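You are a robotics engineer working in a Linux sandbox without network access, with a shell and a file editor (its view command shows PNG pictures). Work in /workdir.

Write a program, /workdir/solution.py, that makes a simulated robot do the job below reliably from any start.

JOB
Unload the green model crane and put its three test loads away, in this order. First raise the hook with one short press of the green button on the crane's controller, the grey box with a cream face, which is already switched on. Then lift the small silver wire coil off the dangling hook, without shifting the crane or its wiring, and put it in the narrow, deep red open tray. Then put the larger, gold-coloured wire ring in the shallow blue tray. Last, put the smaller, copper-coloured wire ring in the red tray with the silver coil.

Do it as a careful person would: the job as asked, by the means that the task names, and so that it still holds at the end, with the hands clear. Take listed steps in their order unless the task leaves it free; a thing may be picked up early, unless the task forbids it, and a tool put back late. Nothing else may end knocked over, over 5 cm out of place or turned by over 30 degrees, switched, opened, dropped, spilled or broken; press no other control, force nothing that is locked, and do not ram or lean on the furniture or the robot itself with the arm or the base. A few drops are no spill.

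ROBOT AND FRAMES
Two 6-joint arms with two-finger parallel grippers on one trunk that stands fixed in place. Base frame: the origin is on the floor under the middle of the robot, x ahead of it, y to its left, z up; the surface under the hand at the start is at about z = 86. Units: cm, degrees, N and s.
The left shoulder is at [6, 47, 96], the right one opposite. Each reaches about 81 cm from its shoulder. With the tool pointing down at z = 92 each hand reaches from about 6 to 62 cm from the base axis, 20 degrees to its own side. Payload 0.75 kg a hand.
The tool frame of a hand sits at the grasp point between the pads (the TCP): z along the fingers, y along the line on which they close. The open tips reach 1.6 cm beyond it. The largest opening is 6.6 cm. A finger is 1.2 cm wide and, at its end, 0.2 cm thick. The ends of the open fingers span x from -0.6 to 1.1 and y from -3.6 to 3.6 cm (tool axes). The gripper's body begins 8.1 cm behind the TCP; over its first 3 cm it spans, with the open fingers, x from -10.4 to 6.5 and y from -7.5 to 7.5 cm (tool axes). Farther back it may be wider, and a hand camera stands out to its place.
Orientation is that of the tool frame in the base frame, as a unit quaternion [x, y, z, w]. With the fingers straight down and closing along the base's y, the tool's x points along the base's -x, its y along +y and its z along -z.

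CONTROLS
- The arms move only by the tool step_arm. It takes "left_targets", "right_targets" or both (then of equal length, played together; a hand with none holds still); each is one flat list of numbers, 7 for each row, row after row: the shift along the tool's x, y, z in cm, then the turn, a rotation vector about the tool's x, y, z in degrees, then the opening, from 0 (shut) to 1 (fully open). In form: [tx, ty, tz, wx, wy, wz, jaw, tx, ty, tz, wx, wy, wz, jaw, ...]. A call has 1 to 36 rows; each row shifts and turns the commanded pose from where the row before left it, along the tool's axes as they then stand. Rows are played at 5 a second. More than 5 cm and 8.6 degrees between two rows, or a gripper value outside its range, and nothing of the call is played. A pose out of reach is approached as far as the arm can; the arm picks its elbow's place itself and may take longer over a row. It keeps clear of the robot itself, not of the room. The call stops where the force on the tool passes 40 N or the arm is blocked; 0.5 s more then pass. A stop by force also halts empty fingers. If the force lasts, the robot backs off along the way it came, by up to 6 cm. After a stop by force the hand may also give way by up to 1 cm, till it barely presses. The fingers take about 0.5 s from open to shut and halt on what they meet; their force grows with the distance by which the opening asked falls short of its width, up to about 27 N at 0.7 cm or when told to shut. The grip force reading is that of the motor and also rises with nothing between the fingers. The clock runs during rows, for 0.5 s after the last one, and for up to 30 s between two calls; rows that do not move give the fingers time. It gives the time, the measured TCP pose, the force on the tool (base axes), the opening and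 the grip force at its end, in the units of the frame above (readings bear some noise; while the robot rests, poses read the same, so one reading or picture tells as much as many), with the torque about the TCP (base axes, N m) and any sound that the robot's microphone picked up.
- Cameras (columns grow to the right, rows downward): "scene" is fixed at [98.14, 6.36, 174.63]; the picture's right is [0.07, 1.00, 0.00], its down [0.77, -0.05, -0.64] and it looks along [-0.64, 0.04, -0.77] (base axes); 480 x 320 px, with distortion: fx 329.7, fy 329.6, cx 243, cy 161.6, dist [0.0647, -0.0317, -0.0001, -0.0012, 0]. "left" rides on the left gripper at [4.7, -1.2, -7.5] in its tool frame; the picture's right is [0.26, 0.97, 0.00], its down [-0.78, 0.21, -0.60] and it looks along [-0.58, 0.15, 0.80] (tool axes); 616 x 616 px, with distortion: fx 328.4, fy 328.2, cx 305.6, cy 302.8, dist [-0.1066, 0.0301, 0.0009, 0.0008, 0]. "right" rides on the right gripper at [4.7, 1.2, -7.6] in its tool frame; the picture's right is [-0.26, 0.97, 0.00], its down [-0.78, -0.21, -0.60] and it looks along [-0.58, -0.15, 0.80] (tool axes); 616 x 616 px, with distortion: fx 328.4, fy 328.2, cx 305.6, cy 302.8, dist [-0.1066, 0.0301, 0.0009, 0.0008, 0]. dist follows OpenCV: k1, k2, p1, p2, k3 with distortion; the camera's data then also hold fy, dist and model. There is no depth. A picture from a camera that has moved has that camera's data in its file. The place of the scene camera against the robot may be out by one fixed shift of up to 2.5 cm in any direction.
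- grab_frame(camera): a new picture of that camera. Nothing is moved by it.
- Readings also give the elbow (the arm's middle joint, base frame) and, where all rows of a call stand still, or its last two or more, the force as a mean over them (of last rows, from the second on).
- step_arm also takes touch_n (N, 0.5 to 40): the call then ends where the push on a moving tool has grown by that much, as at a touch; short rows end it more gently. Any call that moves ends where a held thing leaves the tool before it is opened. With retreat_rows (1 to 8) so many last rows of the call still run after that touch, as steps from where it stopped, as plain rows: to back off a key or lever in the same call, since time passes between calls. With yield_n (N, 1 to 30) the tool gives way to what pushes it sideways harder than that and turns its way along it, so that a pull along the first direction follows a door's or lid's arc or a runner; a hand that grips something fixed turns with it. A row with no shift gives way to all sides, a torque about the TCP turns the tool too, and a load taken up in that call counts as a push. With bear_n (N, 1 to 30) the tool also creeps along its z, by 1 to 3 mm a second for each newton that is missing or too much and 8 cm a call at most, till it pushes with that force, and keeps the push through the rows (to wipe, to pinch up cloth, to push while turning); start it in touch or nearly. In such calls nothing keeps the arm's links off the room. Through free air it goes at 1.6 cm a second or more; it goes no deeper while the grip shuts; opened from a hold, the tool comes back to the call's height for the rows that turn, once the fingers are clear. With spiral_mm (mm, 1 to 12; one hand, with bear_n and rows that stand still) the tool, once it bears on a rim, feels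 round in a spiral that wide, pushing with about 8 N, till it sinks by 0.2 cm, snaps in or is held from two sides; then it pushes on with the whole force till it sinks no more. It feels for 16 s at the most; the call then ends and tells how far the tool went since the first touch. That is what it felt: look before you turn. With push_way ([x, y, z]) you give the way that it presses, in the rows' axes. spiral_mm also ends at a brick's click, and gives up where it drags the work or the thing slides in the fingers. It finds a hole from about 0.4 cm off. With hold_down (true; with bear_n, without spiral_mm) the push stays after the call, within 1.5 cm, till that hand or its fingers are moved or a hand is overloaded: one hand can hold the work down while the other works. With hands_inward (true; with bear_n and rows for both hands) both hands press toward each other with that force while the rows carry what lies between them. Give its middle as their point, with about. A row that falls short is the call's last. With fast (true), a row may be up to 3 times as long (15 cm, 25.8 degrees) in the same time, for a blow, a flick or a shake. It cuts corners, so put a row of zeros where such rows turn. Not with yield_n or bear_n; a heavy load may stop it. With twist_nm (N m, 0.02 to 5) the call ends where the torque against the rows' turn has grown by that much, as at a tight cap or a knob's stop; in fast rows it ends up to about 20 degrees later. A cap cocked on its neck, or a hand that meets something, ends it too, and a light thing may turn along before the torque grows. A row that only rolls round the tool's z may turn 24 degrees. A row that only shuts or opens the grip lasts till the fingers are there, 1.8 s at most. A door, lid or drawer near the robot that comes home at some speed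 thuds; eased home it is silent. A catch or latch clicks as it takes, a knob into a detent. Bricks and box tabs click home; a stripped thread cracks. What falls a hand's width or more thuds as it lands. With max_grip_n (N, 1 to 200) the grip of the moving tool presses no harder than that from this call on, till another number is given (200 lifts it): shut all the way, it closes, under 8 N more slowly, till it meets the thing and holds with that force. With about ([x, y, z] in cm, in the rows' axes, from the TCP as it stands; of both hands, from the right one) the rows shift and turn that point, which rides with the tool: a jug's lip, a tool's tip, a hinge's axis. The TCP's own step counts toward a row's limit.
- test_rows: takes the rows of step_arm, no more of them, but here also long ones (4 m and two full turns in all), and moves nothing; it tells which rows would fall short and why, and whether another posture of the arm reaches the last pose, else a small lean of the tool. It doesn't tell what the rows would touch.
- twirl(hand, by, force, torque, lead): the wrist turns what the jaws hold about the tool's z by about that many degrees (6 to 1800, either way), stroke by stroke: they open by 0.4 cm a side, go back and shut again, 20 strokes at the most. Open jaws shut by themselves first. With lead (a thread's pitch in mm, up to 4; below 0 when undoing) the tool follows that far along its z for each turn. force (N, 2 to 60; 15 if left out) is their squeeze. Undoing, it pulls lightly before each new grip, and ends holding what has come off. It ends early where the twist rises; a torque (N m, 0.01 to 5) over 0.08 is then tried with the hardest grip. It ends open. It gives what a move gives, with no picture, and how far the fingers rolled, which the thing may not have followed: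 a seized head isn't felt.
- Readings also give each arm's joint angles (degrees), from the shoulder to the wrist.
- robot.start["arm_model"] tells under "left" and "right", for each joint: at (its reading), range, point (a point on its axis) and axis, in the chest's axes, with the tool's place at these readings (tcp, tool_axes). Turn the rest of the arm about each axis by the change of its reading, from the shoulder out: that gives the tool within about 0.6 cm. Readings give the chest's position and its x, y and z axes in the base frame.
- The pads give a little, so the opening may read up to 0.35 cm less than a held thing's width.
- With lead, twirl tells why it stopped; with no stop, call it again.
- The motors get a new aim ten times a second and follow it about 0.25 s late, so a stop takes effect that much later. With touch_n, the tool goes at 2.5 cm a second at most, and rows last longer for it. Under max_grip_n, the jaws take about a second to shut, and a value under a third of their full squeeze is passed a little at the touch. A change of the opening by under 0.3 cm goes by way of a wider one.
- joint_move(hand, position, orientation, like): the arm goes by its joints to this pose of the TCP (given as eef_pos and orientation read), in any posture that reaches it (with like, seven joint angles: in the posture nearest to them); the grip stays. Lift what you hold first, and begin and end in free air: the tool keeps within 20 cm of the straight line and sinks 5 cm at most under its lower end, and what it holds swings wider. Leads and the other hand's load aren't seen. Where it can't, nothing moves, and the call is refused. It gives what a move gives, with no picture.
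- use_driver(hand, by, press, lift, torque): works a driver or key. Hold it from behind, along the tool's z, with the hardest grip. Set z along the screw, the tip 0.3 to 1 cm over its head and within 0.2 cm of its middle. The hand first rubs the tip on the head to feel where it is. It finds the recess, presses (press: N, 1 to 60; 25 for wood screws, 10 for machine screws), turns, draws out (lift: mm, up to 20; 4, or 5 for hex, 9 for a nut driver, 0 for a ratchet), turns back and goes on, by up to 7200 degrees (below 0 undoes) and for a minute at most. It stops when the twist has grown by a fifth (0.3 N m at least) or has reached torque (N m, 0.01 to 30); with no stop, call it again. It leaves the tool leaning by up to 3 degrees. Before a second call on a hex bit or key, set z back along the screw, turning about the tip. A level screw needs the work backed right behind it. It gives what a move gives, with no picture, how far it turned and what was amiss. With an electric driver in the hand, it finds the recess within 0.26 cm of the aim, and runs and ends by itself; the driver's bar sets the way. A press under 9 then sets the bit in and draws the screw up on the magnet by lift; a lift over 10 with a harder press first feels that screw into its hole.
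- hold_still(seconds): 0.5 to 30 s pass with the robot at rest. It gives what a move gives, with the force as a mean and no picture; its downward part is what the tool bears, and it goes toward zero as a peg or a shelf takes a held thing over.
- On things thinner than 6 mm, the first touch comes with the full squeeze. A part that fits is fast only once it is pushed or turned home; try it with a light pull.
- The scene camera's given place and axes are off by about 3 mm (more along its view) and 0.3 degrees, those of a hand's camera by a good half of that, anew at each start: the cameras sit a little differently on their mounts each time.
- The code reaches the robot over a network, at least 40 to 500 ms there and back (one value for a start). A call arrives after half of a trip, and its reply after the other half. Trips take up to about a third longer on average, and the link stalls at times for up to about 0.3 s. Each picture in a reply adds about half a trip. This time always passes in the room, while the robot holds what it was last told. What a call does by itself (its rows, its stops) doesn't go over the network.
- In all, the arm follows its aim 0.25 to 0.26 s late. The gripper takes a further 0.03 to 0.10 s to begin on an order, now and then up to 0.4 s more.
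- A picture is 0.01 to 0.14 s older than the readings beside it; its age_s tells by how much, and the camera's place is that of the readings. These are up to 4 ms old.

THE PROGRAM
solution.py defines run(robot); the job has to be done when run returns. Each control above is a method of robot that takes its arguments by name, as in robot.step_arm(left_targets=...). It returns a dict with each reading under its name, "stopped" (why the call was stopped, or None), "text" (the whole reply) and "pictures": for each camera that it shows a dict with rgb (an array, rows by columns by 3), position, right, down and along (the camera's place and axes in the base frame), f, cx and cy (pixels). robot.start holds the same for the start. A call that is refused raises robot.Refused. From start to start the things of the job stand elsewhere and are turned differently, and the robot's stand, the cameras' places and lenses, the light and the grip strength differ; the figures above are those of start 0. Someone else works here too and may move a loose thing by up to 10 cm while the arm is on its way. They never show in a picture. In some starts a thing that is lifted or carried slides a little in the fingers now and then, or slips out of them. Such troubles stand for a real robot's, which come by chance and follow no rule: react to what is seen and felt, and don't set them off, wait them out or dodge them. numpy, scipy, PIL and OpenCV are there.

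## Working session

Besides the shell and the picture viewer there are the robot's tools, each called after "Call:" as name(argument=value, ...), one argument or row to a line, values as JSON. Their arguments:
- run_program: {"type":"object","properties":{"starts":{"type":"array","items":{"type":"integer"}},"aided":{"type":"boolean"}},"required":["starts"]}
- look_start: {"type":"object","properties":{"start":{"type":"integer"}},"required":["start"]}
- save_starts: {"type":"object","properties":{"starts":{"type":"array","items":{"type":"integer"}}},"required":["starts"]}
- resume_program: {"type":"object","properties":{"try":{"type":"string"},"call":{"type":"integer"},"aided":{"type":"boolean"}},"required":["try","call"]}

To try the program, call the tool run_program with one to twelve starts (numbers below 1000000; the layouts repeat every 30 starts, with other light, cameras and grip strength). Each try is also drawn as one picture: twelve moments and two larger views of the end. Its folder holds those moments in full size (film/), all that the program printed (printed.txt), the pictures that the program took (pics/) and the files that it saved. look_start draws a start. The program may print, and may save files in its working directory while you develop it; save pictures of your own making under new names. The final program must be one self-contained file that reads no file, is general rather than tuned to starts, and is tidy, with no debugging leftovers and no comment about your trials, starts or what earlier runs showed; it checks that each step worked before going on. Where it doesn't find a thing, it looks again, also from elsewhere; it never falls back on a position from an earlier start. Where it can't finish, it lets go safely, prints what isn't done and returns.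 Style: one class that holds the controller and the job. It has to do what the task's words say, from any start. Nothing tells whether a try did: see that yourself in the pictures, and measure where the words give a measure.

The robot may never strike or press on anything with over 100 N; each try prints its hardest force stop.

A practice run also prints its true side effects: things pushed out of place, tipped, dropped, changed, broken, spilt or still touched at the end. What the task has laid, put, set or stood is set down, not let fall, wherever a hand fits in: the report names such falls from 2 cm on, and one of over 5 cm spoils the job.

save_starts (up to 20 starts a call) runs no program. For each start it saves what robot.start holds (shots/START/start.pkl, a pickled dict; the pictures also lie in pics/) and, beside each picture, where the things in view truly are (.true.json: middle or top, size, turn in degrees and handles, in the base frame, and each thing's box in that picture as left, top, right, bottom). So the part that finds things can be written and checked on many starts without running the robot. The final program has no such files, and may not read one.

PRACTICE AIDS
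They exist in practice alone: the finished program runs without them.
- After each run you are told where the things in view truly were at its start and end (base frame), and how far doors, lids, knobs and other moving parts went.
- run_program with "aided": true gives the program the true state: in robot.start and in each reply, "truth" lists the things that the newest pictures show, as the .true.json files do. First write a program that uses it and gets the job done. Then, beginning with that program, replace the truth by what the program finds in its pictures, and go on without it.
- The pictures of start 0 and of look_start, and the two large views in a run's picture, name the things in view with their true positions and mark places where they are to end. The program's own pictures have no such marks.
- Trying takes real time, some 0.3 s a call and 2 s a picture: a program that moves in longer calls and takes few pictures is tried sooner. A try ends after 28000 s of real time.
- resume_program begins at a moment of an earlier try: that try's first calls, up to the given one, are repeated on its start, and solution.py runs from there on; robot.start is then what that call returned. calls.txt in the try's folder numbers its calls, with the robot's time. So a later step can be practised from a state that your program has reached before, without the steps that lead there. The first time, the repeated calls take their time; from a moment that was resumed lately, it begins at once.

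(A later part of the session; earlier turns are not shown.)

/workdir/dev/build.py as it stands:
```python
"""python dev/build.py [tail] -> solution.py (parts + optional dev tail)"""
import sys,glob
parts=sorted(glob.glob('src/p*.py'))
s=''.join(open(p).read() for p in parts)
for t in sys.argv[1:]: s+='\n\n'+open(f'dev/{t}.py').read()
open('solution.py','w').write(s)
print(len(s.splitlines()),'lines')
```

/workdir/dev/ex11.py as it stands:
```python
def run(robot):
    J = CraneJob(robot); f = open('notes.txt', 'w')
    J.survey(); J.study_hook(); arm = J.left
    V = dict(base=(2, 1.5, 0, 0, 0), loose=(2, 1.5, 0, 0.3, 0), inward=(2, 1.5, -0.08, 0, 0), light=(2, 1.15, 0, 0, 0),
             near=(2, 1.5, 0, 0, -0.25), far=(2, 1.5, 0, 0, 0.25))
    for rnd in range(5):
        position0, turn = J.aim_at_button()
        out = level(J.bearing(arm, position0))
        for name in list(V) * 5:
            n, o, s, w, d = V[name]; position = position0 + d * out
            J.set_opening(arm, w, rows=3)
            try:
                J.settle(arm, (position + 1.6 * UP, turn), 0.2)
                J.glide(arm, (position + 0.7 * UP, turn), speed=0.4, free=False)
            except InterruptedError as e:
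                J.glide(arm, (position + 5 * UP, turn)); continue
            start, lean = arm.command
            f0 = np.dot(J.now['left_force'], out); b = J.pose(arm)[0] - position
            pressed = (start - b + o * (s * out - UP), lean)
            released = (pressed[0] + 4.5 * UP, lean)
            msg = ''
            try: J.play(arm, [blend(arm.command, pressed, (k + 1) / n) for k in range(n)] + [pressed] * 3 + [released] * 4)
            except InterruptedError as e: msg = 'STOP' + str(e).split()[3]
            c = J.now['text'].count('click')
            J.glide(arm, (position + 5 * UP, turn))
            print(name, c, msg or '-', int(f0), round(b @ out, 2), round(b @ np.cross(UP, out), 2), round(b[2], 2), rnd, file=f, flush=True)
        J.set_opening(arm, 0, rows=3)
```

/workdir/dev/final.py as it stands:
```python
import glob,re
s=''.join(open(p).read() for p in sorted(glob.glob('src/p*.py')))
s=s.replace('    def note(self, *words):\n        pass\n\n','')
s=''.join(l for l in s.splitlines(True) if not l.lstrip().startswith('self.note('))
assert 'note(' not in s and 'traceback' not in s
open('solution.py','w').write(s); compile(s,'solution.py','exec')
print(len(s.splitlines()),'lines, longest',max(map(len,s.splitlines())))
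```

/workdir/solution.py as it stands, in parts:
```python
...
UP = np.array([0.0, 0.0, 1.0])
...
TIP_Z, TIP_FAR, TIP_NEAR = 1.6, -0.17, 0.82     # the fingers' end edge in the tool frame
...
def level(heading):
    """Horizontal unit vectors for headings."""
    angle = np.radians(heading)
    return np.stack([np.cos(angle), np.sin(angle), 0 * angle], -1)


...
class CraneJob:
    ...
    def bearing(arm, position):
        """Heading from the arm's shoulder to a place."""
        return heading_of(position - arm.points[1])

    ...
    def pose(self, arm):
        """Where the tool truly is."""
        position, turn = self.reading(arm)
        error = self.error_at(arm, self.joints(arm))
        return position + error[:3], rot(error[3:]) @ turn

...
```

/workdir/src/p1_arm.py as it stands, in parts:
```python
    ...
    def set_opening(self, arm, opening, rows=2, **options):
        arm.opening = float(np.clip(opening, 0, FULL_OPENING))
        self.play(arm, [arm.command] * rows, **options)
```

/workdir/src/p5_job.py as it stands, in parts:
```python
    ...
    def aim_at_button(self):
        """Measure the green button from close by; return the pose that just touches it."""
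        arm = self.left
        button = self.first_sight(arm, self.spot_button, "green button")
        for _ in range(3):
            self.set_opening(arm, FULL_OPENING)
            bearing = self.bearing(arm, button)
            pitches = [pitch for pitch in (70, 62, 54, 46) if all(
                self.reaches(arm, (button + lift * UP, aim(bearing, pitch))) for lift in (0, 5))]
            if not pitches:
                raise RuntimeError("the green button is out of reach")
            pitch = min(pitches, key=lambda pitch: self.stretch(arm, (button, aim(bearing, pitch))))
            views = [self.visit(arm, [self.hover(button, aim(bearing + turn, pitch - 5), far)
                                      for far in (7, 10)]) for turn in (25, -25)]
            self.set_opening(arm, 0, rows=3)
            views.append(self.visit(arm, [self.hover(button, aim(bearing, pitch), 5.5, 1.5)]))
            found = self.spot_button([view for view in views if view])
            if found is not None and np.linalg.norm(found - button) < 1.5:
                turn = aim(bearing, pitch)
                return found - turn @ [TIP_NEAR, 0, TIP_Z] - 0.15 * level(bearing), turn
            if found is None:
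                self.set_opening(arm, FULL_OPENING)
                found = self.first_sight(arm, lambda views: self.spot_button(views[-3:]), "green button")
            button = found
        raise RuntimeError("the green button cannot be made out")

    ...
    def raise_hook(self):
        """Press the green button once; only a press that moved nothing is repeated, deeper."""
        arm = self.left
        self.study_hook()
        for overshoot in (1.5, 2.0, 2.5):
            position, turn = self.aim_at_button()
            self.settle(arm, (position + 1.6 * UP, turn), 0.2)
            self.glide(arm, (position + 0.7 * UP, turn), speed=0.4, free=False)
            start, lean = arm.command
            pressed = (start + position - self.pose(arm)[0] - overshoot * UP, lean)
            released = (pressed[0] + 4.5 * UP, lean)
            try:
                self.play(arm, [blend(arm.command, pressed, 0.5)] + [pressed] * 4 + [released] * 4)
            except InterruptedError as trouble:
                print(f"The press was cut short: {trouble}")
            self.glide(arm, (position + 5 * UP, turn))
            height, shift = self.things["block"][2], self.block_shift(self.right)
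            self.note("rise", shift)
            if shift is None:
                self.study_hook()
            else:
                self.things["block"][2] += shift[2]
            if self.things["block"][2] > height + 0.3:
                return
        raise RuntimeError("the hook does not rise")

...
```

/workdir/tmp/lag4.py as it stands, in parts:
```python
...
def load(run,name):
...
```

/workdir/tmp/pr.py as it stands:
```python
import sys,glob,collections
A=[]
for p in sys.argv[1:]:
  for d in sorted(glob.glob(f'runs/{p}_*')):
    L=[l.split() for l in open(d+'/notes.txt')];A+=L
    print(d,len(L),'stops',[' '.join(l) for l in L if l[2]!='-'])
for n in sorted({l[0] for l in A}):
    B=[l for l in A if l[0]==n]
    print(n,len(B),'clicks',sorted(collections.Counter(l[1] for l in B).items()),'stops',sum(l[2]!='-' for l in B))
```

Call:
run_program(
  starts=[151,153,165,169,90,160],
)

```text
start 151: the program ran to its end; ended at 1744 s after 870 calls; force stops 9, the hardest at 40 N; side effects: none; picture: runs/029_start151/film.png
truly, at the start (base frame, cm): hook up button middle [54.2, 15.0, 90.3], slid to -0.0 (shut 0.0, open 0.3); solder coil middle [62.3, -5.5, 91.7], turned -118.0 degrees; small red tray middle [35.0, -11.0, 87.0], turned -133.0 degrees; brass wire coil middle [42.7, -22.0, 86.2], turned -90.0 degrees; blue load tray middle [32.1, -2.8, 86.4], turned 163.0 degrees; copper wire coil middle [47.7, -12.0, 86.2], turned -90.0 degrees; blue shop towel middle [37.3, 61.3, 86.1]; crane controller plug middle [55.3, 69.0, 90.3], turned -90.0 degrees; crane controller cord middle [51.7, 50.1, 87.0]; hoist line middle [62.3, -5.5, 96.3], slid to 0.0 (shut -4.4, open 6.9); crane hook middle [62.3, -5.5, 93.7], turned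 to -0.0 degrees (shut -100.0, open 100.0); connector box middle [60.2, -5.9, 88.0], turned -85.0 degrees; soldering iron rest middle [67.1, 54.0, 88.3], turned -90.0 degrees; steel rule middle [62.3, -16.7, 86.0], turned -77.0 degrees; crane boom middle [67.0, -10.4, 95.2], turned to -0.0 degrees (shut 0.0, open 360.0); soldering iron middle [67.6, 54.0, 89.7], turned 180.0 degrees
truly, at the end (base frame, cm): hook up button middle [54.1, 16.0, 90.3], slid to -0.0 (shut 0.0, open 0.3); solder coil middle [62.3, -5.5, 96.0], turned -118.0 degrees; blue load tray middle [32.1, -2.8, 86.4], turned 163.0 degrees; copper wire coil middle [47.7, -12.0, 86.2], turned -90.0 degrees; crane hook middle [62.3, -5.5, 98.0], turned to -0.0 degrees (shut -100.0, open 100.0); hoist line middle [62.3, -5.5, 100.6], slid to -4.3 (shut -4.4, open 6.9); hook down button middle [53.9, 13.0, 90.3], slid to -0.0 (shut 0.0, open 0.3); speed dial middle [57.4, 13.2, 90.7], turned to -0.0 degrees (shut -60.0, open 60.0); swing right button middle [54.3, 20.4, 90.3], slid to -0.0 (shut 0.0, open 0.3); crane controller middle [55.8, 18.1, 88.0], turned -94.0 degrees; crane boom middle [67.0, -10.4, 95.2], turned to -0.0 degrees (shut 0.0, open 360.0); swing left button middle [54.5, 23.3, 90.3], slid to -0.0 (shut 0.0, open 0.3); crane power switch middle [58.2, 22.8, 90.3], turned to 12.0 degrees (shut -12.0, open 12.0); connector box middle [60.2, -5.9, 88.0], turned -85.0 degrees; model crane middle [66.4, -12.0, 89.8], turned -90.0 degrees; dark red supply wire middle [64.9, -5.6, 88.7]
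truly, parts that move: hook up button slides from 0 (shut) to 3 (open) mm: -0 at the start, -0 to 3 on the way, -0 at the end; hoist line slides from -44 (shut) to 69 (open) mm: 0 at the start, -43 to 0 on the way, -43 at the end; crane hook turns from -100 (shut) to 100 (open) degrees: -0 at the start, -0 to -0 on the way, -0 at the end; crane boom turns from 0 (shut) to 360 (open) degrees: -0 at the start, -0 to -0 on the way, -0 at the end; swing left button slides from 0 (shut) to 3 (open) mm: -0 at the start, -0 to -0 on the way, -0 at the end; swing right button slides from 0 (shut) to 3 (open) mm: -0 at the start, -0 to -0 on the way, -0 at the end; crane power switch turns from -12 (shut) to 12 (open) degrees: 12 at the start, 12 to 12 on the way, 12 at the end; hook down button slides from 0 (shut) to 3 (open) mm: -0 at the start, -0 to -0 on the way, -0 at the end

start 153: the program ran to its end; ended at 1759 s after 849 calls; force stops 14, the hardest at 40 N; side effects: none; picture: runs/029_start153/film.png
truly, at the start (base frame, cm): hook up button middle [49.2, 10.0, 90.3], slid to -0.0 (shut 0.0, open 0.3); solder coil middle [57.3, -10.5, 91.7], turned -118.0 degrees; small red tray middle [40.5, -2.0, 87.0], turned -164.0 degrees; brass wire coil middle [37.7, -27.0, 86.2], turned -90.0 degrees; blue load tray middle [43.8, -11.9, 86.4], turned -142.0 degrees; copper wire coil middle [42.7, -17.0, 86.2], turned -90.0 degrees; hook down button middle [49.2, 7.0, 90.3], slid to -0.0 (shut 0.0, open 0.3); swing right button middle [49.2, 14.4, 90.3], slid to -0.0 (shut 0.0, open 0.3); speed dial middle [52.7, 7.5, 90.7], turned to -0.0 degrees (shut -60.0, open 60.0); swing left button middle [49.2, 17.4, 90.3], slid to -0.0 (shut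 0.0, open 0.3); crane controller middle [50.8, 12.2, 88.0], turned -90.0 degrees; control cable middle [51.7, -2.7, 86.3]; hoist line middle [57.3, -10.5, 96.3], slid to 0.0 (shut -4.4, open 6.9); crane power switch middle [52.9, 17.1, 90.3], turned to 12.0 degrees (shut -12.0, open 12.0); crane hook middle [57.3, -10.5, 93.7], turned to -0.0 degrees (shut -100.0, open 100.0); connector box middle [55.2, -10.9, 88.0], turned -85.0 degrees
truly, at the end (base frame, cm): hook up button middle [49.8, 11.3, 90.3], slid to -0.0 (shut 0.0, open 0.3); solder coil middle [57.3, -10.5, 96.0], turned -118.0 degrees; small red tray middle [40.5, -2.0, 87.0], turned -164.0 degrees; blue load tray middle [43.8, -11.9, 86.4], turned -142.0 degrees; copper wire coil middle [42.7, -17.0, 86.2], turned -90.0 degrees; crane hook middle [57.3, -10.5, 98.0], turned to -0.0 degrees (shut -100.0, open 100.0); hoist line middle [57.3, -10.5, 100.6], slid to -4.3 (shut -4.4, open 6.9); hook down button middle [49.5, 8.4, 90.3], slid to -0.0 (shut 0.0, open 0.3); speed dial middle [53.0, 8.5, 90.7], turned to -0.0 degrees (shut -60.0, open 60.0); swing right button middle [50.3, 15.7, 90.3], slid to -0.0 (shut 0.0, open 0.3); crane controller middle [51.7, 13.3, 88.0], turned -96.0 degrees; crane boom middle [62.0, -15.4, 95.2], turned to -0.0 degrees (shut 0.0, open 360.0); swing left button middle [50.6, 18.7, 90.3], slid to -0.0 (shut 0.0, open 0.3); crane power switch middle [54.3, 18.0, 90.3], turned to 12.0 degrees (shut -12.0, open 12.0); connector box middle [55.2, -10.9, 88.0], turned -85.0 degrees; model crane middle [61.4, -17.0, 89.8], turned -90.0 degrees
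truly, parts that move: hook up button slides from 0 (shut) to 3 (open) mm: -0 at the start, -0 to 3 on the way, -0 at the end; hook down button slides from 0 (shut) to 3 (open) mm: -0 at the start, -0 to -0 on the way, -0 at the end; swing right button slides from 0 (shut) to 3 (open) mm: -0 at the start, -0 to -0 on the way, -0 at the end; speed dial turns from -60 (shut) to 60 (open) degrees: -0 at the start, -0 to -0 on the way, -0 at the end; swing left button slides from 0 (shut) to 3 (open) mm: -0 at the start, -0 to -0 on the way, -0 at the end; hoist line slides from -44 (shut) to 69 (open) mm: 0 at the start, -43 to 0 on the way, -43 at the end; crane power switch turns from -12 (shut) to 12 (open) degrees: 12 at the start, 12 to 12 on the way, 12 at the end; crane hook turns from -100 (shut) to 100 (open) degrees: -0 at the start, -0 to -0 on the way, -0 at the end

start 165: the program ran to its end; ended at 2037 s after 927 calls; force stops 10, the hardest at 40 N; side effects: none; picture: runs/029_start165/film.png
truly, at the start (base frame, cm): hook up button middle [54.2, 10.0, 90.3], slid to -0.0 (shut 0.0, open 0.3); solder coil middle [62.3, -10.5, 91.7], turned -118.0 degrees; small red tray middle [48.5, -8.4, 87.0], turned 12.0 degrees; brass wire coil middle [42.7, -27.0, 86.2], turned -90.0 degrees; blue load tray middle [41.2, -15.4, 86.4], turned -159.0 degrees; copper wire coil middle [47.7, -17.0, 86.2], turned -90.0 degrees; blue shop towel middle [37.3, 56.3, 86.1]; crane controller plug middle [55.3, 64.0, 90.3], turned -90.0 degrees; crane controller cord middle [51.7, 45.1, 87.0]; hoist line middle [62.3, -10.5, 96.3], slid to 0.0 (shut -4.4, open 6.9); crane hook middle [62.3, -10.5, 93.7], turned to -0.0 degrees (shut -100.0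, open 100.0); connector box middle [60.2, -10.9, 88.0], turned -85.0 degrees; crane boom middle [67.0, -15.4, 95.2], turned to -0.0 degrees (shut 0.0, open 360.0); steel rule middle [62.3, -21.7, 86.0], turned -77.0 degrees; soldering iron rest middle [67.1, 49.0, 88.3], turned -90.0 degrees; model crane middle [66.4, -17.0, 89.8], turned -90.0 degrees
truly, at the end (base frame, cm): hook up button middle [53.2, 10.9, 90.3], slid to -0.0 (shut 0.0, open 0.3); solder coil middle [62.3, -10.5, 96.0], turned -118.0 degrees; small red tray middle [48.5, -8.4, 87.0], turned 12.0 degrees; brass wire coil middle [42.7, -27.0, 86.2], turned -90.0 degrees; blue load tray middle [41.2, -15.4, 86.4], turned -159.0 degrees; copper wire coil middle [47.7, -17.0, 86.2], turned -90.0 degrees; crane hook middle [62.3, -10.5, 98.0], turned to -0.0 degrees (shut -100.0, open 100.0); hoist line middle [62.3, -10.5, 100.6], slid to -4.3 (shut -4.4, open 6.9); hook down button middle [52.9, 7.9, 90.3], slid to -0.0 (shut 0.0, open 0.3); speed dial middle [56.4, 8.0, 90.7], turned to -0.0 degrees (shut -60.0, open 60.0); swing right button middle [53.8, 15.3, 90.3], slid to -0.0 (shut 0.0, open 0.3); crane controller middle [55.1, 12.9, 88.0], turned -97.0 degrees; swing left button middle [54.1, 18.2, 90.3], slid to -0.0 (shut 0.0, open 0.3); crane boom middle [67.0, -15.4, 95.2], turned to -0.0 degrees (shut 0.0, open 360.0); crane power switch middle [57.8, 17.5, 90.3], turned to 12.0 degrees (shut -12.0, open 12.0); connector box middle [60.2, -10.9, 88.0], turned -85.0 degrees
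truly, parts that move: hook up button slides from 0 (shut) to 3 (open) mm: -0 at the start, -0 to 3 on the way, -0 at the end; hoist line slides from -44 (shut) to 69 (open) mm: 0 at the start, -43 to 0 on the way, -43 at the end; crane hook turns from -100 (shut) to 100 (open) degrees: -0 at the start, -0 to -0 on the way, -0 at the end; crane boom turns from 0 (shut) to 360 (open) degrees: -0 at the start, -0 to -0 on the way, -0 at the end; swing left button slides from 0 (shut) to 3 (open) mm: -0 at the start, -0 to -0 on the way, -0 at the end; swing right button slides from 0 (shut) to 3 (open) mm: -0 at the start, -0 to -0 on the way, -0 at the end; crane power switch turns from -12 (shut) to 12 (open) degrees: 12 at the start, 12 to 12 on the way, 12 at the end; hook down button slides from 0 (shut) to 3 (open) mm: -0 at the start, -0 to -0 on the way, -0 at the end

start 169: the program ran to its end; ended at 1892 s after 871 calls; force stops 15, the hardest at 40 N; side effects: none; picture: runs/029_start169/film.png
truly, at the start (base frame, cm): hook up button middle [54.2, 15.0, 90.3], slid to -0.0 (shut 0.0, open 0.3); solder coil middle [62.3, -5.5, 91.7], turned -118.0 degrees; small red tray middle [34.3, 3.0, 87.0], turned 111.0 degrees; brass wire coil middle [42.7, -22.0, 86.2], turned -90.0 degrees; blue load tray middle [34.2, -22.8, 86.4], turned -157.0 degrees; copper wire coil middle [47.7, -12.0, 86.2], turned -90.0 degrees; blue shop towel middle [37.3, 61.3, 86.1]; crane controller plug middle [55.3, 69.0, 90.3], turned -90.0 degrees; crane controller cord middle [51.7, 50.1, 87.0]; steel rule middle [62.3, -16.7, 86.0], turned -77.0 degrees; connector box middle [60.2, -5.9, 88.0], turned -85.0 degrees; crane boom middle [67.0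, -10.4, 95.2], turned to -0.0 degrees (shut 0.0, open 360.0); model crane middle [66.4, -12.0, 89.8], turned -90.0 degrees; big flat screwdriver middle [68.0, -29.8, 87.5], turned 63.0 degrees; slewing gear middle [66.2, -10.1, 88.1], turned to -0.0 degrees (shut 0.0, open 360.0); control cable middle [56.7, 2.3, 86.3]
truly, at the end (base frame, cm): hook up button middle [55.2, 16.3, 90.3], slid to -0.0 (shut 0.0, open 0.3); solder coil middle [62.3, -5.5, 96.0], turned -118.0 degrees; small red tray middle [34.3, 3.0, 87.0], turned 111.0 degrees; brass wire coil middle [42.7, -22.0, 86.2], turned -90.0 degrees; blue load tray middle [34.2, -22.8, 86.4], turned -157.0 degrees; copper wire coil middle [47.7, -12.0, 86.2], turned -90.0 degrees; crane hook middle [62.3, -5.5, 98.0], turned to -0.0 degrees (shut -100.0, open 100.0); hoist line middle [62.3, -5.5, 100.6], slid to -4.3 (shut -4.4, open 6.9); hook down button middle [55.2, 13.3, 90.3], slid to -0.0 (shut 0.0, open 0.3); speed dial middle [58.7, 13.7, 90.7], turned to -0.0 degrees (shut -60.0, open 60.0); swing right button middle [55.3, 20.7, 90.3], slid to -0.0 (shut 0.0, open 0.3); crane controller middle [56.9, 18.4, 88.0], turned -91.0 degrees; swing left button middle [55.4, 23.7, 90.3], slid to -0.0 (shut 0.0, open 0.3); crane boom middle [67.0, -10.4, 95.2], turned to -0.0 degrees (shut 0.0, open 360.0); crane power switch middle [59.1, 23.3, 90.3], turned to 12.0 degrees (shut -12.0, open 12.0); connector box middle [60.2, -5.9, 88.0], turned -85.0 degrees
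truly, parts that move: hook up button slides from 0 (shut) to 3 (open) mm: -0 at the start, -0 to 3 on the way, -0 at the end; crane boom turns from 0 (shut) to 360 (open) degrees: -0 at the start, -0 to -0 on the way, -0 at the end; slewing gear turns from 0 (shut) to 360 (open) degrees: -0 at the start, -0 to -0 on the way, -0 at the end; swing left button slides from 0 (shut) to 3 (open) mm: -0 at the start, -0 to -0 on the way, -0 at the end; swing right button slides from 0 (shut) to 3 (open) mm: -0 at the start, -0 to -0 on the way, -0 at the end; crane power switch turns from -12 (shut) to 12 (open) degrees: 12 at the start, 12 to 12 on the way, 12 at the end; hook down button slides from 0 (shut) to 3 (open) mm: -0 at the start, -0 to -0 on the way, -0 at the end; speed dial turns from -60 (shut) to 60 (open) degrees: -0 at the start, -0 to -0 on the way, -0 at the end

start 90: the program ran to its end; ended at 1718 s after 846 calls; force stops 4, the hardest at 40 N; side effects: none; picture: runs/029_start90/film.png
truly, at the start (base frame, cm): hook up button middle [54.2, 10.0, 90.3], slid to -0.0 (shut 0.0, open 0.3); small red tray middle [31.1, -9.6, 87.0], turned 2.0 degrees; brass wire coil middle [42.7, -27.0, 86.2], turned -90.0 degrees; blue load tray middle [41.5, -10.3, 86.4], turned -47.0 degrees; copper wire coil middle [47.7, -17.0, 86.2], turned -90.0 degrees; blue shop towel middle [37.3, 56.3, 86.1]; crane controller plug middle [55.3, 64.0, 90.3], turned -90.0 degrees; crane controller cord middle [51.7, 45.1, 87.0]; steel rule middle [62.3, -21.7, 86.0], turned -77.0 degrees; crane boom middle [67.0, -15.4, 95.2], turned to -0.0 degrees (shut 0.0, open 360.0); soldering iron rest middle [67.1, 49.0, 88.3], turned -90.0 degrees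; connector box middle [60.2, -10.9, 88.0], turned -85.0 degrees; soldering iron middle [67.6, 49.0, 89.7], turned 180.0 degrees; solder reel middle [73.0, 61.0, 87.4], turned -90.0 degrees; model crane middle [66.4, -17.0, 89.8], turned -90.0 degrees; big flat screwdriver middle [68.0, -34.8, 87.5], turned 63.0 degrees
truly, at the end (base frame, cm): hook up button middle [54.5, 10.1, 90.3], slid to -0.0 (shut 0.0, open 0.3); solder coil middle [62.3, -10.5, 96.0], turned -118.0 degrees; small red tray middle [31.1, -9.6, 87.0], turned 2.0 degrees; blue load tray middle [41.5, -10.3, 86.4], turned -47.0 degrees; copper wire coil middle [47.7, -17.0, 86.2], turned -90.0 degrees; crane hook middle [62.3, -10.5, 98.0], turned to -0.0 degrees (shut -100.0, open 100.0); hoist line middle [62.3, -10.5, 100.6], slid to -4.3 (shut -4.4, open 6.9); hook down button middle [54.5, 7.1, 90.3], slid to -0.0 (shut 0.0, open 0.3); speed dial middle [58.0, 7.6, 90.7], turned to -0.0 degrees (shut -60.0, open 60.0); swing right button middle [54.5, 14.5, 90.3], slid to -0.0 (shut 0.0, open 0.3); crane controller middle [56.1, 12.3, 88.0], turned -89.0 degrees; swing left button middle [54.4, 17.5, 90.3], slid to -0.0 (shut 0.0, open 0.3); crane boom middle [67.0, -15.4, 95.2], turned to -0.0 degrees (shut 0.0, open 360.0); crane power switch middle [58.1, 17.3, 90.3], turned to 12.0 degrees (shut -12.0, open 12.0); connector box middle [60.2, -10.9, 88.0], turned -85.0 degrees; model crane middle [66.4, -17.0, 89.8], turned -90.0 degrees
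truly, parts that move: hook up button slides from 0 (shut) to 3 (open) mm: -0 at the start, -0 to 2.2 on the way, -0 at the end; crane boom turns from 0 (shut) to 360 (open) degrees: -0 at the start, -0 to -0 on the way, -0 at the end; swing left button slides from 0 (shut) to 3 (open) mm: -0 at the start, -0 to -0 on the way, -0 at the end; swing right button slides from 0 (shut) to 3 (open) mm: -0 at the start, -0 to -0 on the way, -0 at the end; crane power switch turns from -12 (shut) to 12 (open) degrees: 12 at the start, 12 to 12 on the way, 12 at the end; hoist line slides from -44 (shut) to 69 (open) mm: 0 at the start, -43 to 0 on the way, -43 at the end; crane hook turns from -100 (shut) to 100 (open) degrees: -0 at the start, -0 to -0 on the way, -0 at the end; hook down button slides from 0 (shut) to 3 (open) mm: -0 at the start, -0 to -0 on the way, -0 at the end

start 160: the program ran to its end; ended at 1780 s after 889 calls; force stops 5, the hardest at 40 N; side effects: none; picture: runs/029_start160/film.png
truly, at the start (base frame, cm): hook up button middle [54.2, 10.0, 90.3], slid to -0.0 (shut 0.0, open 0.3); solder coil middle [62.3, -10.5, 91.7], turned -118.0 degrees; small red tray middle [35.7, 5.0, 87.0], turned -120.0 degrees; brass wire coil middle [42.7, -27.0, 86.2], turned -90.0 degrees; blue load tray middle [31.4, -9.3, 86.4], turned -20.0 degrees; copper wire coil middle [47.7, -17.0, 86.2], turned -90.0 degrees; blue shop towel middle [37.3, 56.3, 86.1]; crane controller plug middle [55.3, 64.0, 90.3], turned -90.0 degrees; crane controller cord middle [51.7, 45.1, 87.0]; hoist line middle [62.3, -10.5, 96.3], slid to 0.0 (shut -4.4, open 6.9); crane hook middle [62.3, -10.5, 93.7], turned to -0.0 degrees (shut -100.0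, open 100.0); connector box middle [60.2, -10.9, 88.0], turned -85.0 degrees; soldering iron rest middle [67.1, 49.0, 88.3], turned -90.0 degrees; control cable middle [56.7, -2.7, 86.3]; crane boom middle [67.0, -15.4, 95.2], turned to -0.0 degrees (shut 0.0, open 360.0); solder reel middle [73.0, 61.0, 87.4], turned -90.0 degrees
truly, at the end (base frame, cm): hook up button middle [54.4, 10.0, 90.3], slid to -0.0 (shut 0.0, open 0.3); solder coil middle [62.3, -10.5, 96.0], turned -118.0 degrees; small red tray middle [35.7, 5.0, 87.0], turned -120.0 degrees; blue load tray middle [31.4, -9.3, 86.4], turned -20.0 degrees; crane hook middle [62.3, -10.5, 98.0], turned to -0.0 degrees (shut -100.0, open 100.0); hoist line middle [62.3, -10.5, 100.6], slid to -4.3 (shut -4.4, open 6.9); hook down button middle [54.4, 7.0, 90.3], slid to -0.0 (shut 0.0, open 0.3); speed dial middle [57.9, 7.5, 90.7], turned to -0.0 degrees (shut -60.0, open 60.0); swing right button middle [54.3, 14.4, 90.3], slid to -0.0 (shut 0.0, open 0.3); crane controller middle [55.9, 12.2, 88.0], turned -90.0 degrees; swing left button middle [54.3, 17.4, 90.3], slid to -0.0 (shut 0.0, open 0.3); crane boom middle [67.0, -15.4, 95.2], turned to -0.0 degrees (shut 0.0, open 360.0); crane power switch middle [58.0, 17.1, 90.3], turned to 12.0 degrees (shut -12.0, open 12.0); connector box middle [60.2, -10.9, 88.0], turned -85.0 degrees; model crane middle [66.4, -17.0, 89.8], turned -90.0 degrees; dark red supply wire middle [64.9, -10.6, 88.7]
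truly, parts that move: hook up button slides from 0 (shut) to 3 (open) mm: -0 at the start, -0 to 3 on the way, -0 at the end; hoist line slides from -44 (shut) to 69 (open) mm: 0 at the start, -43 to 0 on the way, -43 at the end; crane hook turns from -100 (shut) to 100 (open) degrees: -0 at the start, -0 to -0 on the way, -0 at the end; crane boom turns from 0 (shut) to 360 (open) degrees: -0 at the start, -0 to -0 on the way, -0 at the end; swing left button slides from 0 (shut) to 3 (open) mm: -0 at the start, -0 to -0 on the way, -0 at the end; swing right button slides from 0 (shut) to 3 (open) mm: -0 at the start, -0 to -0 on the way, -0 at the end; crane power switch turns from -12 (shut) to 12 (open) degrees: 12 at the start, 12 to 12 on the way, 12 at the end; hook down button slides from 0 (shut) to 3 (open) mm: -0 at the start, -0 to -0 on the way, -0 at the end
```

```bash
cd /workdir; python tmp/pr.py 029; python dev/final.py
```

```text
runs/029_start151 150 stops ['near 1 STOP4 1 -0.07 -0.08 0.95 0', 'near 1 STOP4 3 -0.11 0.04 0.7 1', 'base 1 STOP4 2 0.01 -0.03 0.84 1', 'base 1 STOP4 -9 -0.1 0.04 0.65 2', 'light 4 STOP4 2 -0.02 -0.04 0.86 4', 'loose 1 STOP4 2 -0.13 -0.03 0.84 4', 'light 1 STOP4 2 -0.06 -0.03 0.9 4', 'loose 1 STOP4 1 -0.03 -0.01 0.78 4', 'near 3 STOP4 -4 -0.14 0.0 0.81 4']
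runs/029_start153 150 stops ['near 2 STOP4 3 -0.09 -0.01 0.83 0', 'far 1 STOP4 4 0.02 0.04 0.83 0', 'loose 1 STOP4 2 -0.15 -0.01 0.74 1', 'far 2 STOP5 4 -0.12 -0.04 0.73 1', 'loose 1 STOP4 2 -0.09 0.11 0.89 2', 'light 1 STOP4 4 -0.0 0.03 0.76 2', 'loose 1 STOP4 4 -0.04 0.1 0.73 2', 'near 4 STOP4 4 -0.14 0.09 0.89 2', 'base 1 STOP4 0 -0.06 0.0 0.69 3', 'near 2 STOP4 4 -0.06 0.11 0.88 3', 'near 1 STOP4 4 -0.03 0.0 0.77 3', 'base 1 STOP4 3 -0.16 0.03 0.67 3', 'near 2 STOP4 3 -0.03 -0.12 0.84 3', 'near 2 STOP4 1 -0.06 -0.05 0.76 4']
runs/029_start160 150 stops ['loose 1 STOP4 3 0.06 -0.02 0.87 0', 'base 1 STOP4 -7 -0.08 0.02 0.71 2', 'inward 1 STOP4 13 0.13 0.03 1.13 3', 'light 1 STOP4 4 0.04 0.07 0.87 3', 'base 1 STOP4 4 0.01 0.05 0.73 4']
runs/029_start165 150 stops ['base 1 STOP4 3 -0.01 -0.03 0.71 0', 'loose 1 STOP4 5 0.01 0.03 0.79 0', 'loose 1 STOP4 3 0.07 0.08 0.93 0', 'light 1 STOP4 4 0.13 0.0 0.91 1', 'near 1 STOP4 6 -0.11 0.04 0.68 2', 'near 1 STOP4 3 0.04 0.02 0.99 2', 'base 1 STOP4 3 0.03 0.02 0.95 3', 'far 1 STOP4 -3 -0.04 0.0 0.92 3', 'inward 2 STOP4 4 -0.05 -0.01 0.96 3', 'base 1 STOP5 -15 -0.11 -0.02 0.79 3']
runs/029_start169 150 stops ['inward 1 STOP4 3 0.01 0.11 0.84 0', 'loose 1 STOP4 3 0.04 0.1 0.88 0', 'far 1 STOP4 5 -0.02 -0.04 0.96 0', 'loose 1 STOP4 3 -0.03 0.05 0.93 1', 'base 3 STOP4 3 0.02 0.01 0.9 1', 'loose 2 STOP4 4 -0.14 -0.03 0.73 1', 'base 1 STOP4 3 -0.02 -0.09 0.82 2', 'base 3 STOP3 5 -0.1 -0.02 0.71 2', 'near 4 STOP4 3 0.04 -0.02 0.96 2', 'far 2 STOP3 2 0.05 -0.03 0.77 2', 'near 2 STOP4 2 -0.09 0.06 0.77 2', 'base 1 STOP4 -4 -0.06 -0.09 0.73 3', 'loose 1 STOP4 0 -0.07 -0.01 0.81 3', 'loose 1 STOP4 5 0.04 -0.07 0.64 4', 'loose 1 STOP4 5 -0.04 -0.04 0.54 4']
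runs/029_start90 150 stops ['base 1 STOP4 3 0.04 -0.06 0.76 1', 'inward 1 STOP4 0 -0.03 -0.04 0.69 2', 'near 1 STOP3 4 0.0 -0.02 0.57 3', 'inward 1 STOP4 6 -0.04 -0.05 0.54 4']
base 150 clicks [('0', 1), ('1', 134), ('2', 12), ('3', 3)] stops 14
far 150 clicks [('0', 3), ('1', 137), ('2', 10)] stops 5
inward 150 clicks [('0', 2), ('1', 142), ('2', 6)] stops 5
light 150 clicks [('0', 5), ('1', 115), ('2', 28), ('3', 1), ('4', 1)] stops 5
loose 150 clicks [('0', 3), ('1', 135), ('2', 11), ('3', 1)] stops 14
near 150 clicks [('0', 2), ('1', 126), ('2', 18), ('3', 2), ('4', 2)] stops 14
1443 lines, longest 107
```

```bash
cd /workdir; python - <<'E'
s=open('dev/ex11.py').read()
a=s.index('    V = dict(');b=s.index('    for rnd')
s=s[:a]+"    V = dict(A=(2, 1.5, -0.08, 0, 0.2), B=(2, 1.5, -0.16, 0, 0.2), C=(2, 1.9, -0.08, 0, 0.2), D=(1, 1.5, -0.08, 0, 0.2), E=(2, 1.5, -0.16, 0, 0), F=(2, 1.5, -0.25, 0, 0.3))\n"+s[b:]
s=s.replace('range(5):','range(10):').replace('list(V) * 5','list(V) * 4').replace("            J.set_opening(arm, w, rows=3)\n","")
open('dev/ex11.py','w').write(s)
s=open('tmp/pr.py').read().replace("[' '.join(l) for l in L if l[2]!='-']","''.join(l[0] for l in L if l[2]!='-')");open('tmp/pr.py','w').write(s)
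E
python dev/build.py ex11
```

```text
1487 lines
```

Call:
run_program(
  starts=[151,153,165,169],
)

```text
start 151: the program ran to its end; ended at 2474 s after 1164 calls; force stops 6, the hardest at 40 N; side effects: none; picture: runs/030_start151/film.png
truly, at the start (base frame, cm): hook up button middle [54.2, 15.0, 90.3], slid to -0.0 (shut 0.0, open 0.3); solder coil middle [62.3, -5.5, 91.7], turned -118.0 degrees; small red tray middle [35.0, -11.0, 87.0], turned -133.0 degrees; brass wire coil middle [42.7, -22.0, 86.2], turned -90.0 degrees; blue load tray middle [32.1, -2.8, 86.4], turned 163.0 degrees; copper wire coil middle [47.7, -12.0, 86.2], turned -90.0 degrees; blue shop towel middle [37.3, 61.3, 86.1]; crane controller plug middle [55.3, 69.0, 90.3], turned -90.0 degrees; crane controller cord middle [51.7, 50.1, 87.0]; hoist line middle [62.3, -5.5, 96.3], slid to 0.0 (shut -4.4, open 6.9); crane hook middle [62.3, -5.5, 93.7], turned to -0.0 degrees (shut -100.0, open 100.0); connector box middle [60.2, -5.9, 88.0], turned -85.0 degrees; soldering iron rest middle [67.1, 54.0, 88.3], turned -90.0 degrees; steel rule middle [62.3, -16.7, 86.0], turned -77.0 degrees; crane boom middle [67.0, -10.4, 95.2], turned to -0.0 degrees (shut 0.0, open 360.0); soldering iron middle [67.6, 54.0, 89.7], turned 180.0 degrees
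truly, at the end (base frame, cm): hook up button middle [54.6, 15.6, 90.3], slid to -0.0 (shut 0.0, open 0.3); solder coil middle [62.3, -5.5, 96.0], turned -118.0 degrees; blue load tray middle [32.1, -2.8, 86.4], turned 163.0 degrees; copper wire coil middle [47.7, -12.0, 86.2], turned -90.0 degrees; crane hook middle [62.3, -5.5, 98.0], turned to -0.0 degrees (shut -100.0, open 100.0); hoist line middle [62.3, -5.5, 100.6], slid to -4.3 (shut -4.4, open 6.9); hook down button middle [54.5, 12.6, 90.3], slid to -0.0 (shut 0.0, open 0.3); speed dial middle [58.0, 13.0, 90.7], turned to -0.0 degrees (shut -60.0, open 60.0); swing right button middle [54.8, 20.0, 90.3], slid to -0.0 (shut 0.0, open 0.3); crane controller middle [56.3, 17.7, 88.0], turned -92.0 degrees; crane boom middle [67.0, -10.4, 95.2], turned to -0.0 degrees (shut 0.0, open 360.0); swing left button middle [54.9, 23.0, 90.3], slid to -0.0 (shut 0.0, open 0.3); crane power switch middle [58.6, 22.6, 90.3], turned to 12.0 degrees (shut -12.0, open 12.0); connector box middle [60.2, -5.9, 88.0], turned -85.0 degrees; model crane middle [66.4, -12.0, 89.8], turned -90.0 degrees; dark red supply wire middle [64.9, -5.6, 88.7]
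truly, parts that move: hook up button slides from 0 (shut) to 3 (open) mm: -0 at the start, -0 to 3 on the way, -0 at the end; hoist line slides from -44 (shut) to 69 (open) mm: 0 at the start, -43 to 0 on the way, -43 at the end; crane hook turns from -100 (shut) to 100 (open) degrees: -0 at the start, -0 to -0 on the way, -0 at the end; crane boom turns from 0 (shut) to 360 (open) degrees: -0 at the start, -0 to -0 on the way, -0 at the end; swing left button slides from 0 (shut) to 3 (open) mm: -0 at the start, -0 to -0 on the way, -0 at the end; swing right button slides from 0 (shut) to 3 (open) mm: -0 at the start, -0 to -0 on the way, -0 at the end; crane power switch turns from -12 (shut) to 12 (open) degrees: 12 at the start, 12 to 12 on the way, 12 at the end; hook down button slides from 0 (shut) to 3 (open) mm: -0 at the start, -0 to -0 on the way, -0 at the end

start 153: the program ran to its end; ended at 2469 s after 1114 calls; force stops 9, the hardest at 40 N; side effects: none; picture: runs/030_start153/film.png
truly, at the start (base frame, cm): hook up button middle [49.2, 10.0, 90.3], slid to -0.0 (shut 0.0, open 0.3); solder coil middle [57.3, -10.5, 91.7], turned -118.0 degrees; small red tray middle [40.5, -2.0, 87.0], turned -164.0 degrees; brass wire coil middle [37.7, -27.0, 86.2], turned -90.0 degrees; blue load tray middle [43.8, -11.9, 86.4], turned -142.0 degrees; copper wire coil middle [42.7, -17.0, 86.2], turned -90.0 degrees; hook down button middle [49.2, 7.0, 90.3], slid to -0.0 (shut 0.0, open 0.3); swing right button middle [49.2, 14.4, 90.3], slid to -0.0 (shut 0.0, open 0.3); speed dial middle [52.7, 7.5, 90.7], turned to -0.0 degrees (shut -60.0, open 60.0); swing left button middle [49.2, 17.4, 90.3], slid to -0.0 (shut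 0.0, open 0.3); crane controller middle [50.8, 12.2, 88.0], turned -90.0 degrees; control cable middle [51.7, -2.7, 86.3]; hoist line middle [57.3, -10.5, 96.3], slid to 0.0 (shut -4.4, open 6.9); crane power switch middle [52.9, 17.1, 90.3], turned to 12.0 degrees (shut -12.0, open 12.0); crane hook middle [57.3, -10.5, 93.7], turned to -0.0 degrees (shut -100.0, open 100.0); connector box middle [55.2, -10.9, 88.0], turned -85.0 degrees
truly, at the end (base frame, cm): hook up button middle [48.7, 11.2, 90.3], slid to -0.0 (shut 0.0, open 0.3); solder coil middle [57.3, -10.5, 96.0], turned -118.0 degrees; small red tray middle [40.5, -2.0, 87.0], turned -164.0 degrees; blue load tray middle [43.8, -11.9, 86.4], turned -142.0 degrees; copper wire coil middle [42.7, -17.0, 86.2], turned -90.0 degrees; crane hook middle [57.3, -10.5, 98.0], turned to -0.0 degrees (shut -100.0, open 100.0); hoist line middle [57.3, -10.5, 100.6], slid to -4.3 (shut -4.4, open 6.9); hook down button middle [48.3, 8.2, 90.3], slid to -0.0 (shut 0.0, open 0.3); speed dial middle [51.8, 8.3, 90.7], turned to -0.0 degrees (shut -60.0, open 60.0); swing right button middle [49.2, 15.6, 90.3], slid to -0.0 (shut 0.0, open 0.3); crane controller middle [50.5, 13.2, 88.0], turned -97.0 degrees; swing left button middle [49.6, 18.6, 90.3], slid to -0.0 (shut 0.0, open 0.3); crane boom middle [62.0, -15.4, 95.2], turned to -0.0 degrees (shut 0.0, open 360.0); crane power switch middle [53.2, 17.8, 90.3], turned to 12.0 degrees (shut -12.0, open 12.0); connector box middle [55.2, -10.9, 88.0], turned -85.0 degrees; model crane middle [61.4, -17.0, 89.8], turned -90.0 degrees
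truly, parts that move: hook up button slides from 0 (shut) to 3 (open) mm: -0 at the start, -0 to 3 on the way, -0 at the end; hook down button slides from 0 (shut) to 3 (open) mm: -0 at the start, -0 to -0 on the way, -0 at the end; swing right button slides from 0 (shut) to 3 (open) mm: -0 at the start, -0 to -0 on the way, -0 at the end; speed dial turns from -60 (shut) to 60 (open) degrees: -0 at the start, -0 to -0 on the way, -0 at the end; swing left button slides from 0 (shut) to 3 (open) mm: -0 at the start, -0 to -0 on the way, -0 at the end; hoist line slides from -44 (shut) to 69 (open) mm: 0 at the start, -43 to 0 on the way, -43 at the end; crane power switch turns from -12 (shut) to 12 (open) degrees: 12 at the start, 12 to 12 on the way, 12 at the end; crane hook turns from -100 (shut) to 100 (open) degrees: -0 at the start, -0 to -0 on the way, -0 at the end

start 165: the program ran to its end; ended at 2789 s after 1199 calls; force stops 18, the hardest at 40 N; side effects: none; picture: runs/030_start165/film.png
truly, at the start (base frame, cm): hook up button middle [54.2, 10.0, 90.3], slid to -0.0 (shut 0.0, open 0.3); solder coil middle [62.3, -10.5, 91.7], turned -118.0 degrees; small red tray middle [48.5, -8.4, 87.0], turned 12.0 degrees; brass wire coil middle [42.7, -27.0, 86.2], turned -90.0 degrees; blue load tray middle [41.2, -15.4, 86.4], turned -159.0 degrees; copper wire coil middle [47.7, -17.0, 86.2], turned -90.0 degrees; blue shop towel middle [37.3, 56.3, 86.1]; crane controller plug middle [55.3, 64.0, 90.3], turned -90.0 degrees; crane controller cord middle [51.7, 45.1, 87.0]; hoist line middle [62.3, -10.5, 96.3], slid to 0.0 (shut -4.4, open 6.9); crane hook middle [62.3, -10.5, 93.7], turned to -0.0 degrees (shut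 -100.0, open 100.0); connector box middle [60.2, -10.9, 88.0], turned -85.0 degrees; crane boom middle [67.0, -15.4, 95.2], turned to -0.0 degrees (shut 0.0, open 360.0); steel rule middle [62.3, -21.7, 86.0], turned -77.0 degrees; soldering iron rest middle [67.1, 49.0, 88.3], turned -90.0 degrees; model crane middle [66.4, -17.0, 89.8], turned -90.0 degrees
truly, at the end (base frame, cm): hook up button middle [54.5, 10.9, 90.3], slid to -0.0 (shut 0.0, open 0.3); solder coil middle [62.3, -10.5, 96.0], turned -118.0 degrees; small red tray middle [48.5, -8.4, 87.0], turned 12.0 degrees; brass wire coil middle [42.7, -27.0, 86.2], turned -90.0 degrees; blue load tray middle [41.2, -15.4, 86.4], turned -159.0 degrees; copper wire coil middle [47.7, -17.0, 86.2], turned -90.0 degrees; crane hook middle [62.3, -10.5, 98.0], turned to -0.0 degrees (shut -100.0, open 100.0); hoist line middle [62.3, -10.5, 100.6], slid to -4.3 (shut -4.4, open 6.9); hook down button middle [54.2, 7.9, 90.3], slid to -0.0 (shut 0.0, open 0.3); speed dial middle [57.7, 8.0, 90.7], turned to -0.0 degrees (shut -60.0, open 60.0); swing right button middle [54.9, 15.2, 90.3], slid to -0.0 (shut 0.0, open 0.3); crane controller middle [56.3, 12.9, 88.0], turned -95.0 degrees; crane boom middle [67.0, -15.4, 95.2], turned to -0.0 degrees (shut 0.0, open 360.0); swing left button middle [55.2, 18.2, 90.3], slid to -0.0 (shut 0.0, open 0.3); crane power switch middle [58.8, 17.6, 90.3], turned to 12.0 degrees (shut -12.0, open 12.0); connector box middle [60.2, -10.9, 88.0], turned -85.0 degrees
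truly, parts that move: hook up button slides from 0 (shut) to 3 (open) mm: -0 at the start, -0 to 3 on the way, -0 at the end; hoist line slides from -44 (shut) to 69 (open) mm: 0 at the start, -43 to 0 on the way, -43 at the end; crane hook turns from -100 (shut) to 100 (open) degrees: -0 at the start, -0 to -0 on the way, -0 at the end; crane boom turns from 0 (shut) to 360 (open) degrees: -0 at the start, -0 to -0 on the way, -0 at the end; swing left button slides from 0 (shut) to 3 (open) mm: -0 at the start, -0 to -0 on the way, -0 at the end; swing right button slides from 0 (shut) to 3 (open) mm: -0 at the start, -0 to -0 on the way, -0 at the end; crane power switch turns from -12 (shut) to 12 (open) degrees: 12 at the start, 12 to 12 on the way, 12 at the end; hook down button slides from 0 (shut) to 3 (open) mm: -0 at the start, -0 to -0 on the way, -0 at the end

start 169: the program ran to its end; ended at 2623 s after 1135 calls; force stops 21, the hardest at 40 N; side effects: none; picture: runs/030_start169/film.png
truly, at the start (base frame, cm): hook up button middle [54.2, 15.0, 90.3], slid to -0.0 (shut 0.0, open 0.3); solder coil middle [62.3, -5.5, 91.7], turned -118.0 degrees; small red tray middle [34.3, 3.0, 87.0], turned 111.0 degrees; brass wire coil middle [42.7, -22.0, 86.2], turned -90.0 degrees; blue load tray middle [34.2, -22.8, 86.4], turned -157.0 degrees; copper wire coil middle [47.7, -12.0, 86.2], turned -90.0 degrees; blue shop towel middle [37.3, 61.3, 86.1]; crane controller plug middle [55.3, 69.0, 90.3], turned -90.0 degrees; crane controller cord middle [51.7, 50.1, 87.0]; steel rule middle [62.3, -16.7, 86.0], turned -77.0 degrees; connector box middle [60.2, -5.9, 88.0], turned -85.0 degrees; crane boom middle [67.0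, -10.4, 95.2], turned to -0.0 degrees (shut 0.0, open 360.0); model crane middle [66.4, -12.0, 89.8], turned -90.0 degrees; big flat screwdriver middle [68.0, -29.8, 87.5], turned 63.0 degrees; slewing gear middle [66.2, -10.1, 88.1], turned to -0.0 degrees (shut 0.0, open 360.0); control cable middle [56.7, 2.3, 86.3]
truly, at the end (base frame, cm): hook up button middle [55.3, 16.5, 90.3], slid to -0.0 (shut 0.0, open 0.3); solder coil middle [62.3, -5.5, 96.0], turned -118.0 degrees; small red tray middle [34.3, 3.0, 87.0], turned 111.0 degrees; brass wire coil middle [42.7, -22.0, 86.2], turned -90.0 degrees; blue load tray middle [34.2, -22.8, 86.4], turned -157.0 degrees; copper wire coil middle [47.7, -12.0, 86.2], turned -90.0 degrees; crane hook middle [62.3, -5.5, 98.0], turned to -0.0 degrees (shut -100.0, open 100.0); hoist line middle [62.3, -5.5, 100.6], slid to -4.3 (shut -4.4, open 6.9); hook down button middle [55.1, 13.5, 90.3], slid to -0.0 (shut 0.0, open 0.3); speed dial middle [58.6, 13.8, 90.7], turned to -0.0 degrees (shut -60.0, open 60.0); swing right button middle [55.4, 20.9, 90.3], slid to -0.0 (shut 0.0, open 0.3); crane controller middle [56.9, 18.6, 88.0], turned -92.0 degrees; crane boom middle [67.0, -10.4, 95.2], turned to -0.0 degrees (shut 0.0, open 360.0); swing left button middle [55.6, 23.9, 90.3], slid to -0.0 (shut 0.0, open 0.3); crane power switch middle [59.2, 23.5, 90.3], turned to 12.0 degrees (shut -12.0, open 12.0); connector box middle [60.2, -5.9, 88.0], turned -84.0 degrees
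truly, parts that move: hook up button slides from 0 (shut) to 3 (open) mm: -0 at the start, -0 to 3 on the way, -0 at the end; crane boom turns from 0 (shut) to 360 (open) degrees: -0 at the start, -0 to -0 on the way, -0 at the end; slewing gear turns from 0 (shut) to 360 (open) degrees: -0 at the start, -0 to -0 on the way, -0 at the end; swing left button slides from 0 (shut) to 3 (open) mm: -0 at the start, -0 to -0 on the way, -0 at the end; swing right button slides from 0 (shut) to 3 (open) mm: -0 at the start, -0 to -0 on the way, -0 at the end; crane power switch turns from -12 (shut) to 12 (open) degrees: 12 at the start, 12 to 12 on the way, 12 at the end; hook down button slides from 0 (shut) to 3 (open) mm: -0 at the start, -0 to -0 on the way, -0 at the end; speed dial turns from -60 (shut) to 60 (open) degrees: -0 at the start, -0 to -0 on the way, -0 at the end
```

```bash
cd /workdir; python tmp/pr.py 030; python dev/final.py
```

```text
runs/030_start151 240 stops FCFCDD
runs/030_start153 240 stops CDDDDDDCD
runs/030_start165 240 stops ECCCCFACDDDFCDFFCF
runs/030_start169 240 stops ADDCCCBDDDDECCBDCCBAD
A 160 clicks [('0', 3), ('1', 149), ('2', 8)] stops 3
B 160 clicks [('0', 3), ('1', 152), ('2', 5)] stops 3
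C 160 clicks [('0', 2), ('1', 150), ('2', 5), ('3', 3)] stops 18
D 160 clicks [('0', 3), ('1', 153), ('2', 3), ('3', 1)] stops 21
E 160 clicks [('0', 2), ('1', 151), ('2', 7)] stops 2
F 160 clicks [('0', 3), ('1', 153), ('2', 4)] stops 7
1443 lines, longest 107
```

```bash
cd /workdir; python - <<'E'
p='src/p5_job.py'; s=open(p).read()
def sub(a,b):
    global s
    assert s.count(a)==1,a
    s=s.replace(a,b)
sub("found - turn @ [TIP_NEAR, 0, TIP_Z] - 0.15 * level(bearing), turn","found - turn @ [TIP_NEAR, 0, TIP_Z], turn")
sub('''        """Press the green button once; only a press that moved nothing is repeated, deeper."""
''','''        """Press the green button once; only a press that moved nothing is repeated, deeper.

        The push slants a little toward the robot, as the fingertips slide forward under load.
        """
''')
sub('''            pressed = (start + position - self.pose(arm)[0] - overshoot * UP, lean)
''','''            push = -UP - 0.14 * level(self.bearing(arm, position))
            pressed = (start + position - self.pose(arm)[0] + overshoot * push, lean)
''')
sub("[pressed] * 4 + [released] * 4","[pressed] * 5 + [released] * 4")
open(p,'w').write(s)
E
python dev/final.py; cp solution.py tmp/final_v2.py; diff tmp/final_v1.py solution.py
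```

```text
1447 lines, longest 107
1170c1170
<                 return found - turn @ [TIP_NEAR, 0, TIP_Z] - 0.15 * level(bearing), turn
---
>                 return found - turn @ [TIP_NEAR, 0, TIP_Z], turn
1187c1187,1190
<         """Press the green button once; only a press that moved nothing is repeated, deeper."""
---
>         """Press the green button once; only a press that moved nothing is repeated, deeper.
> 
>         The push slants a little toward the robot, as the fingertips slide forward under load.
>         """
1195c1198,1199
<             pressed = (start + position - self.pose(arm)[0] - overshoot * UP, lean)
---
>             push = -UP - 0.14 * level(self.bearing(arm, position))
>             pressed = (start + position - self.pose(arm)[0] + overshoot * push, lean)
1198c1202
<                 self.play(arm, [blend(arm.command, pressed, 0.5)] + [pressed] * 4 + [released] * 4)
---
>                 self.play(arm, [blend(arm.command, pressed, 0.5)] + [pressed] * 5 + [released] * 4)
```

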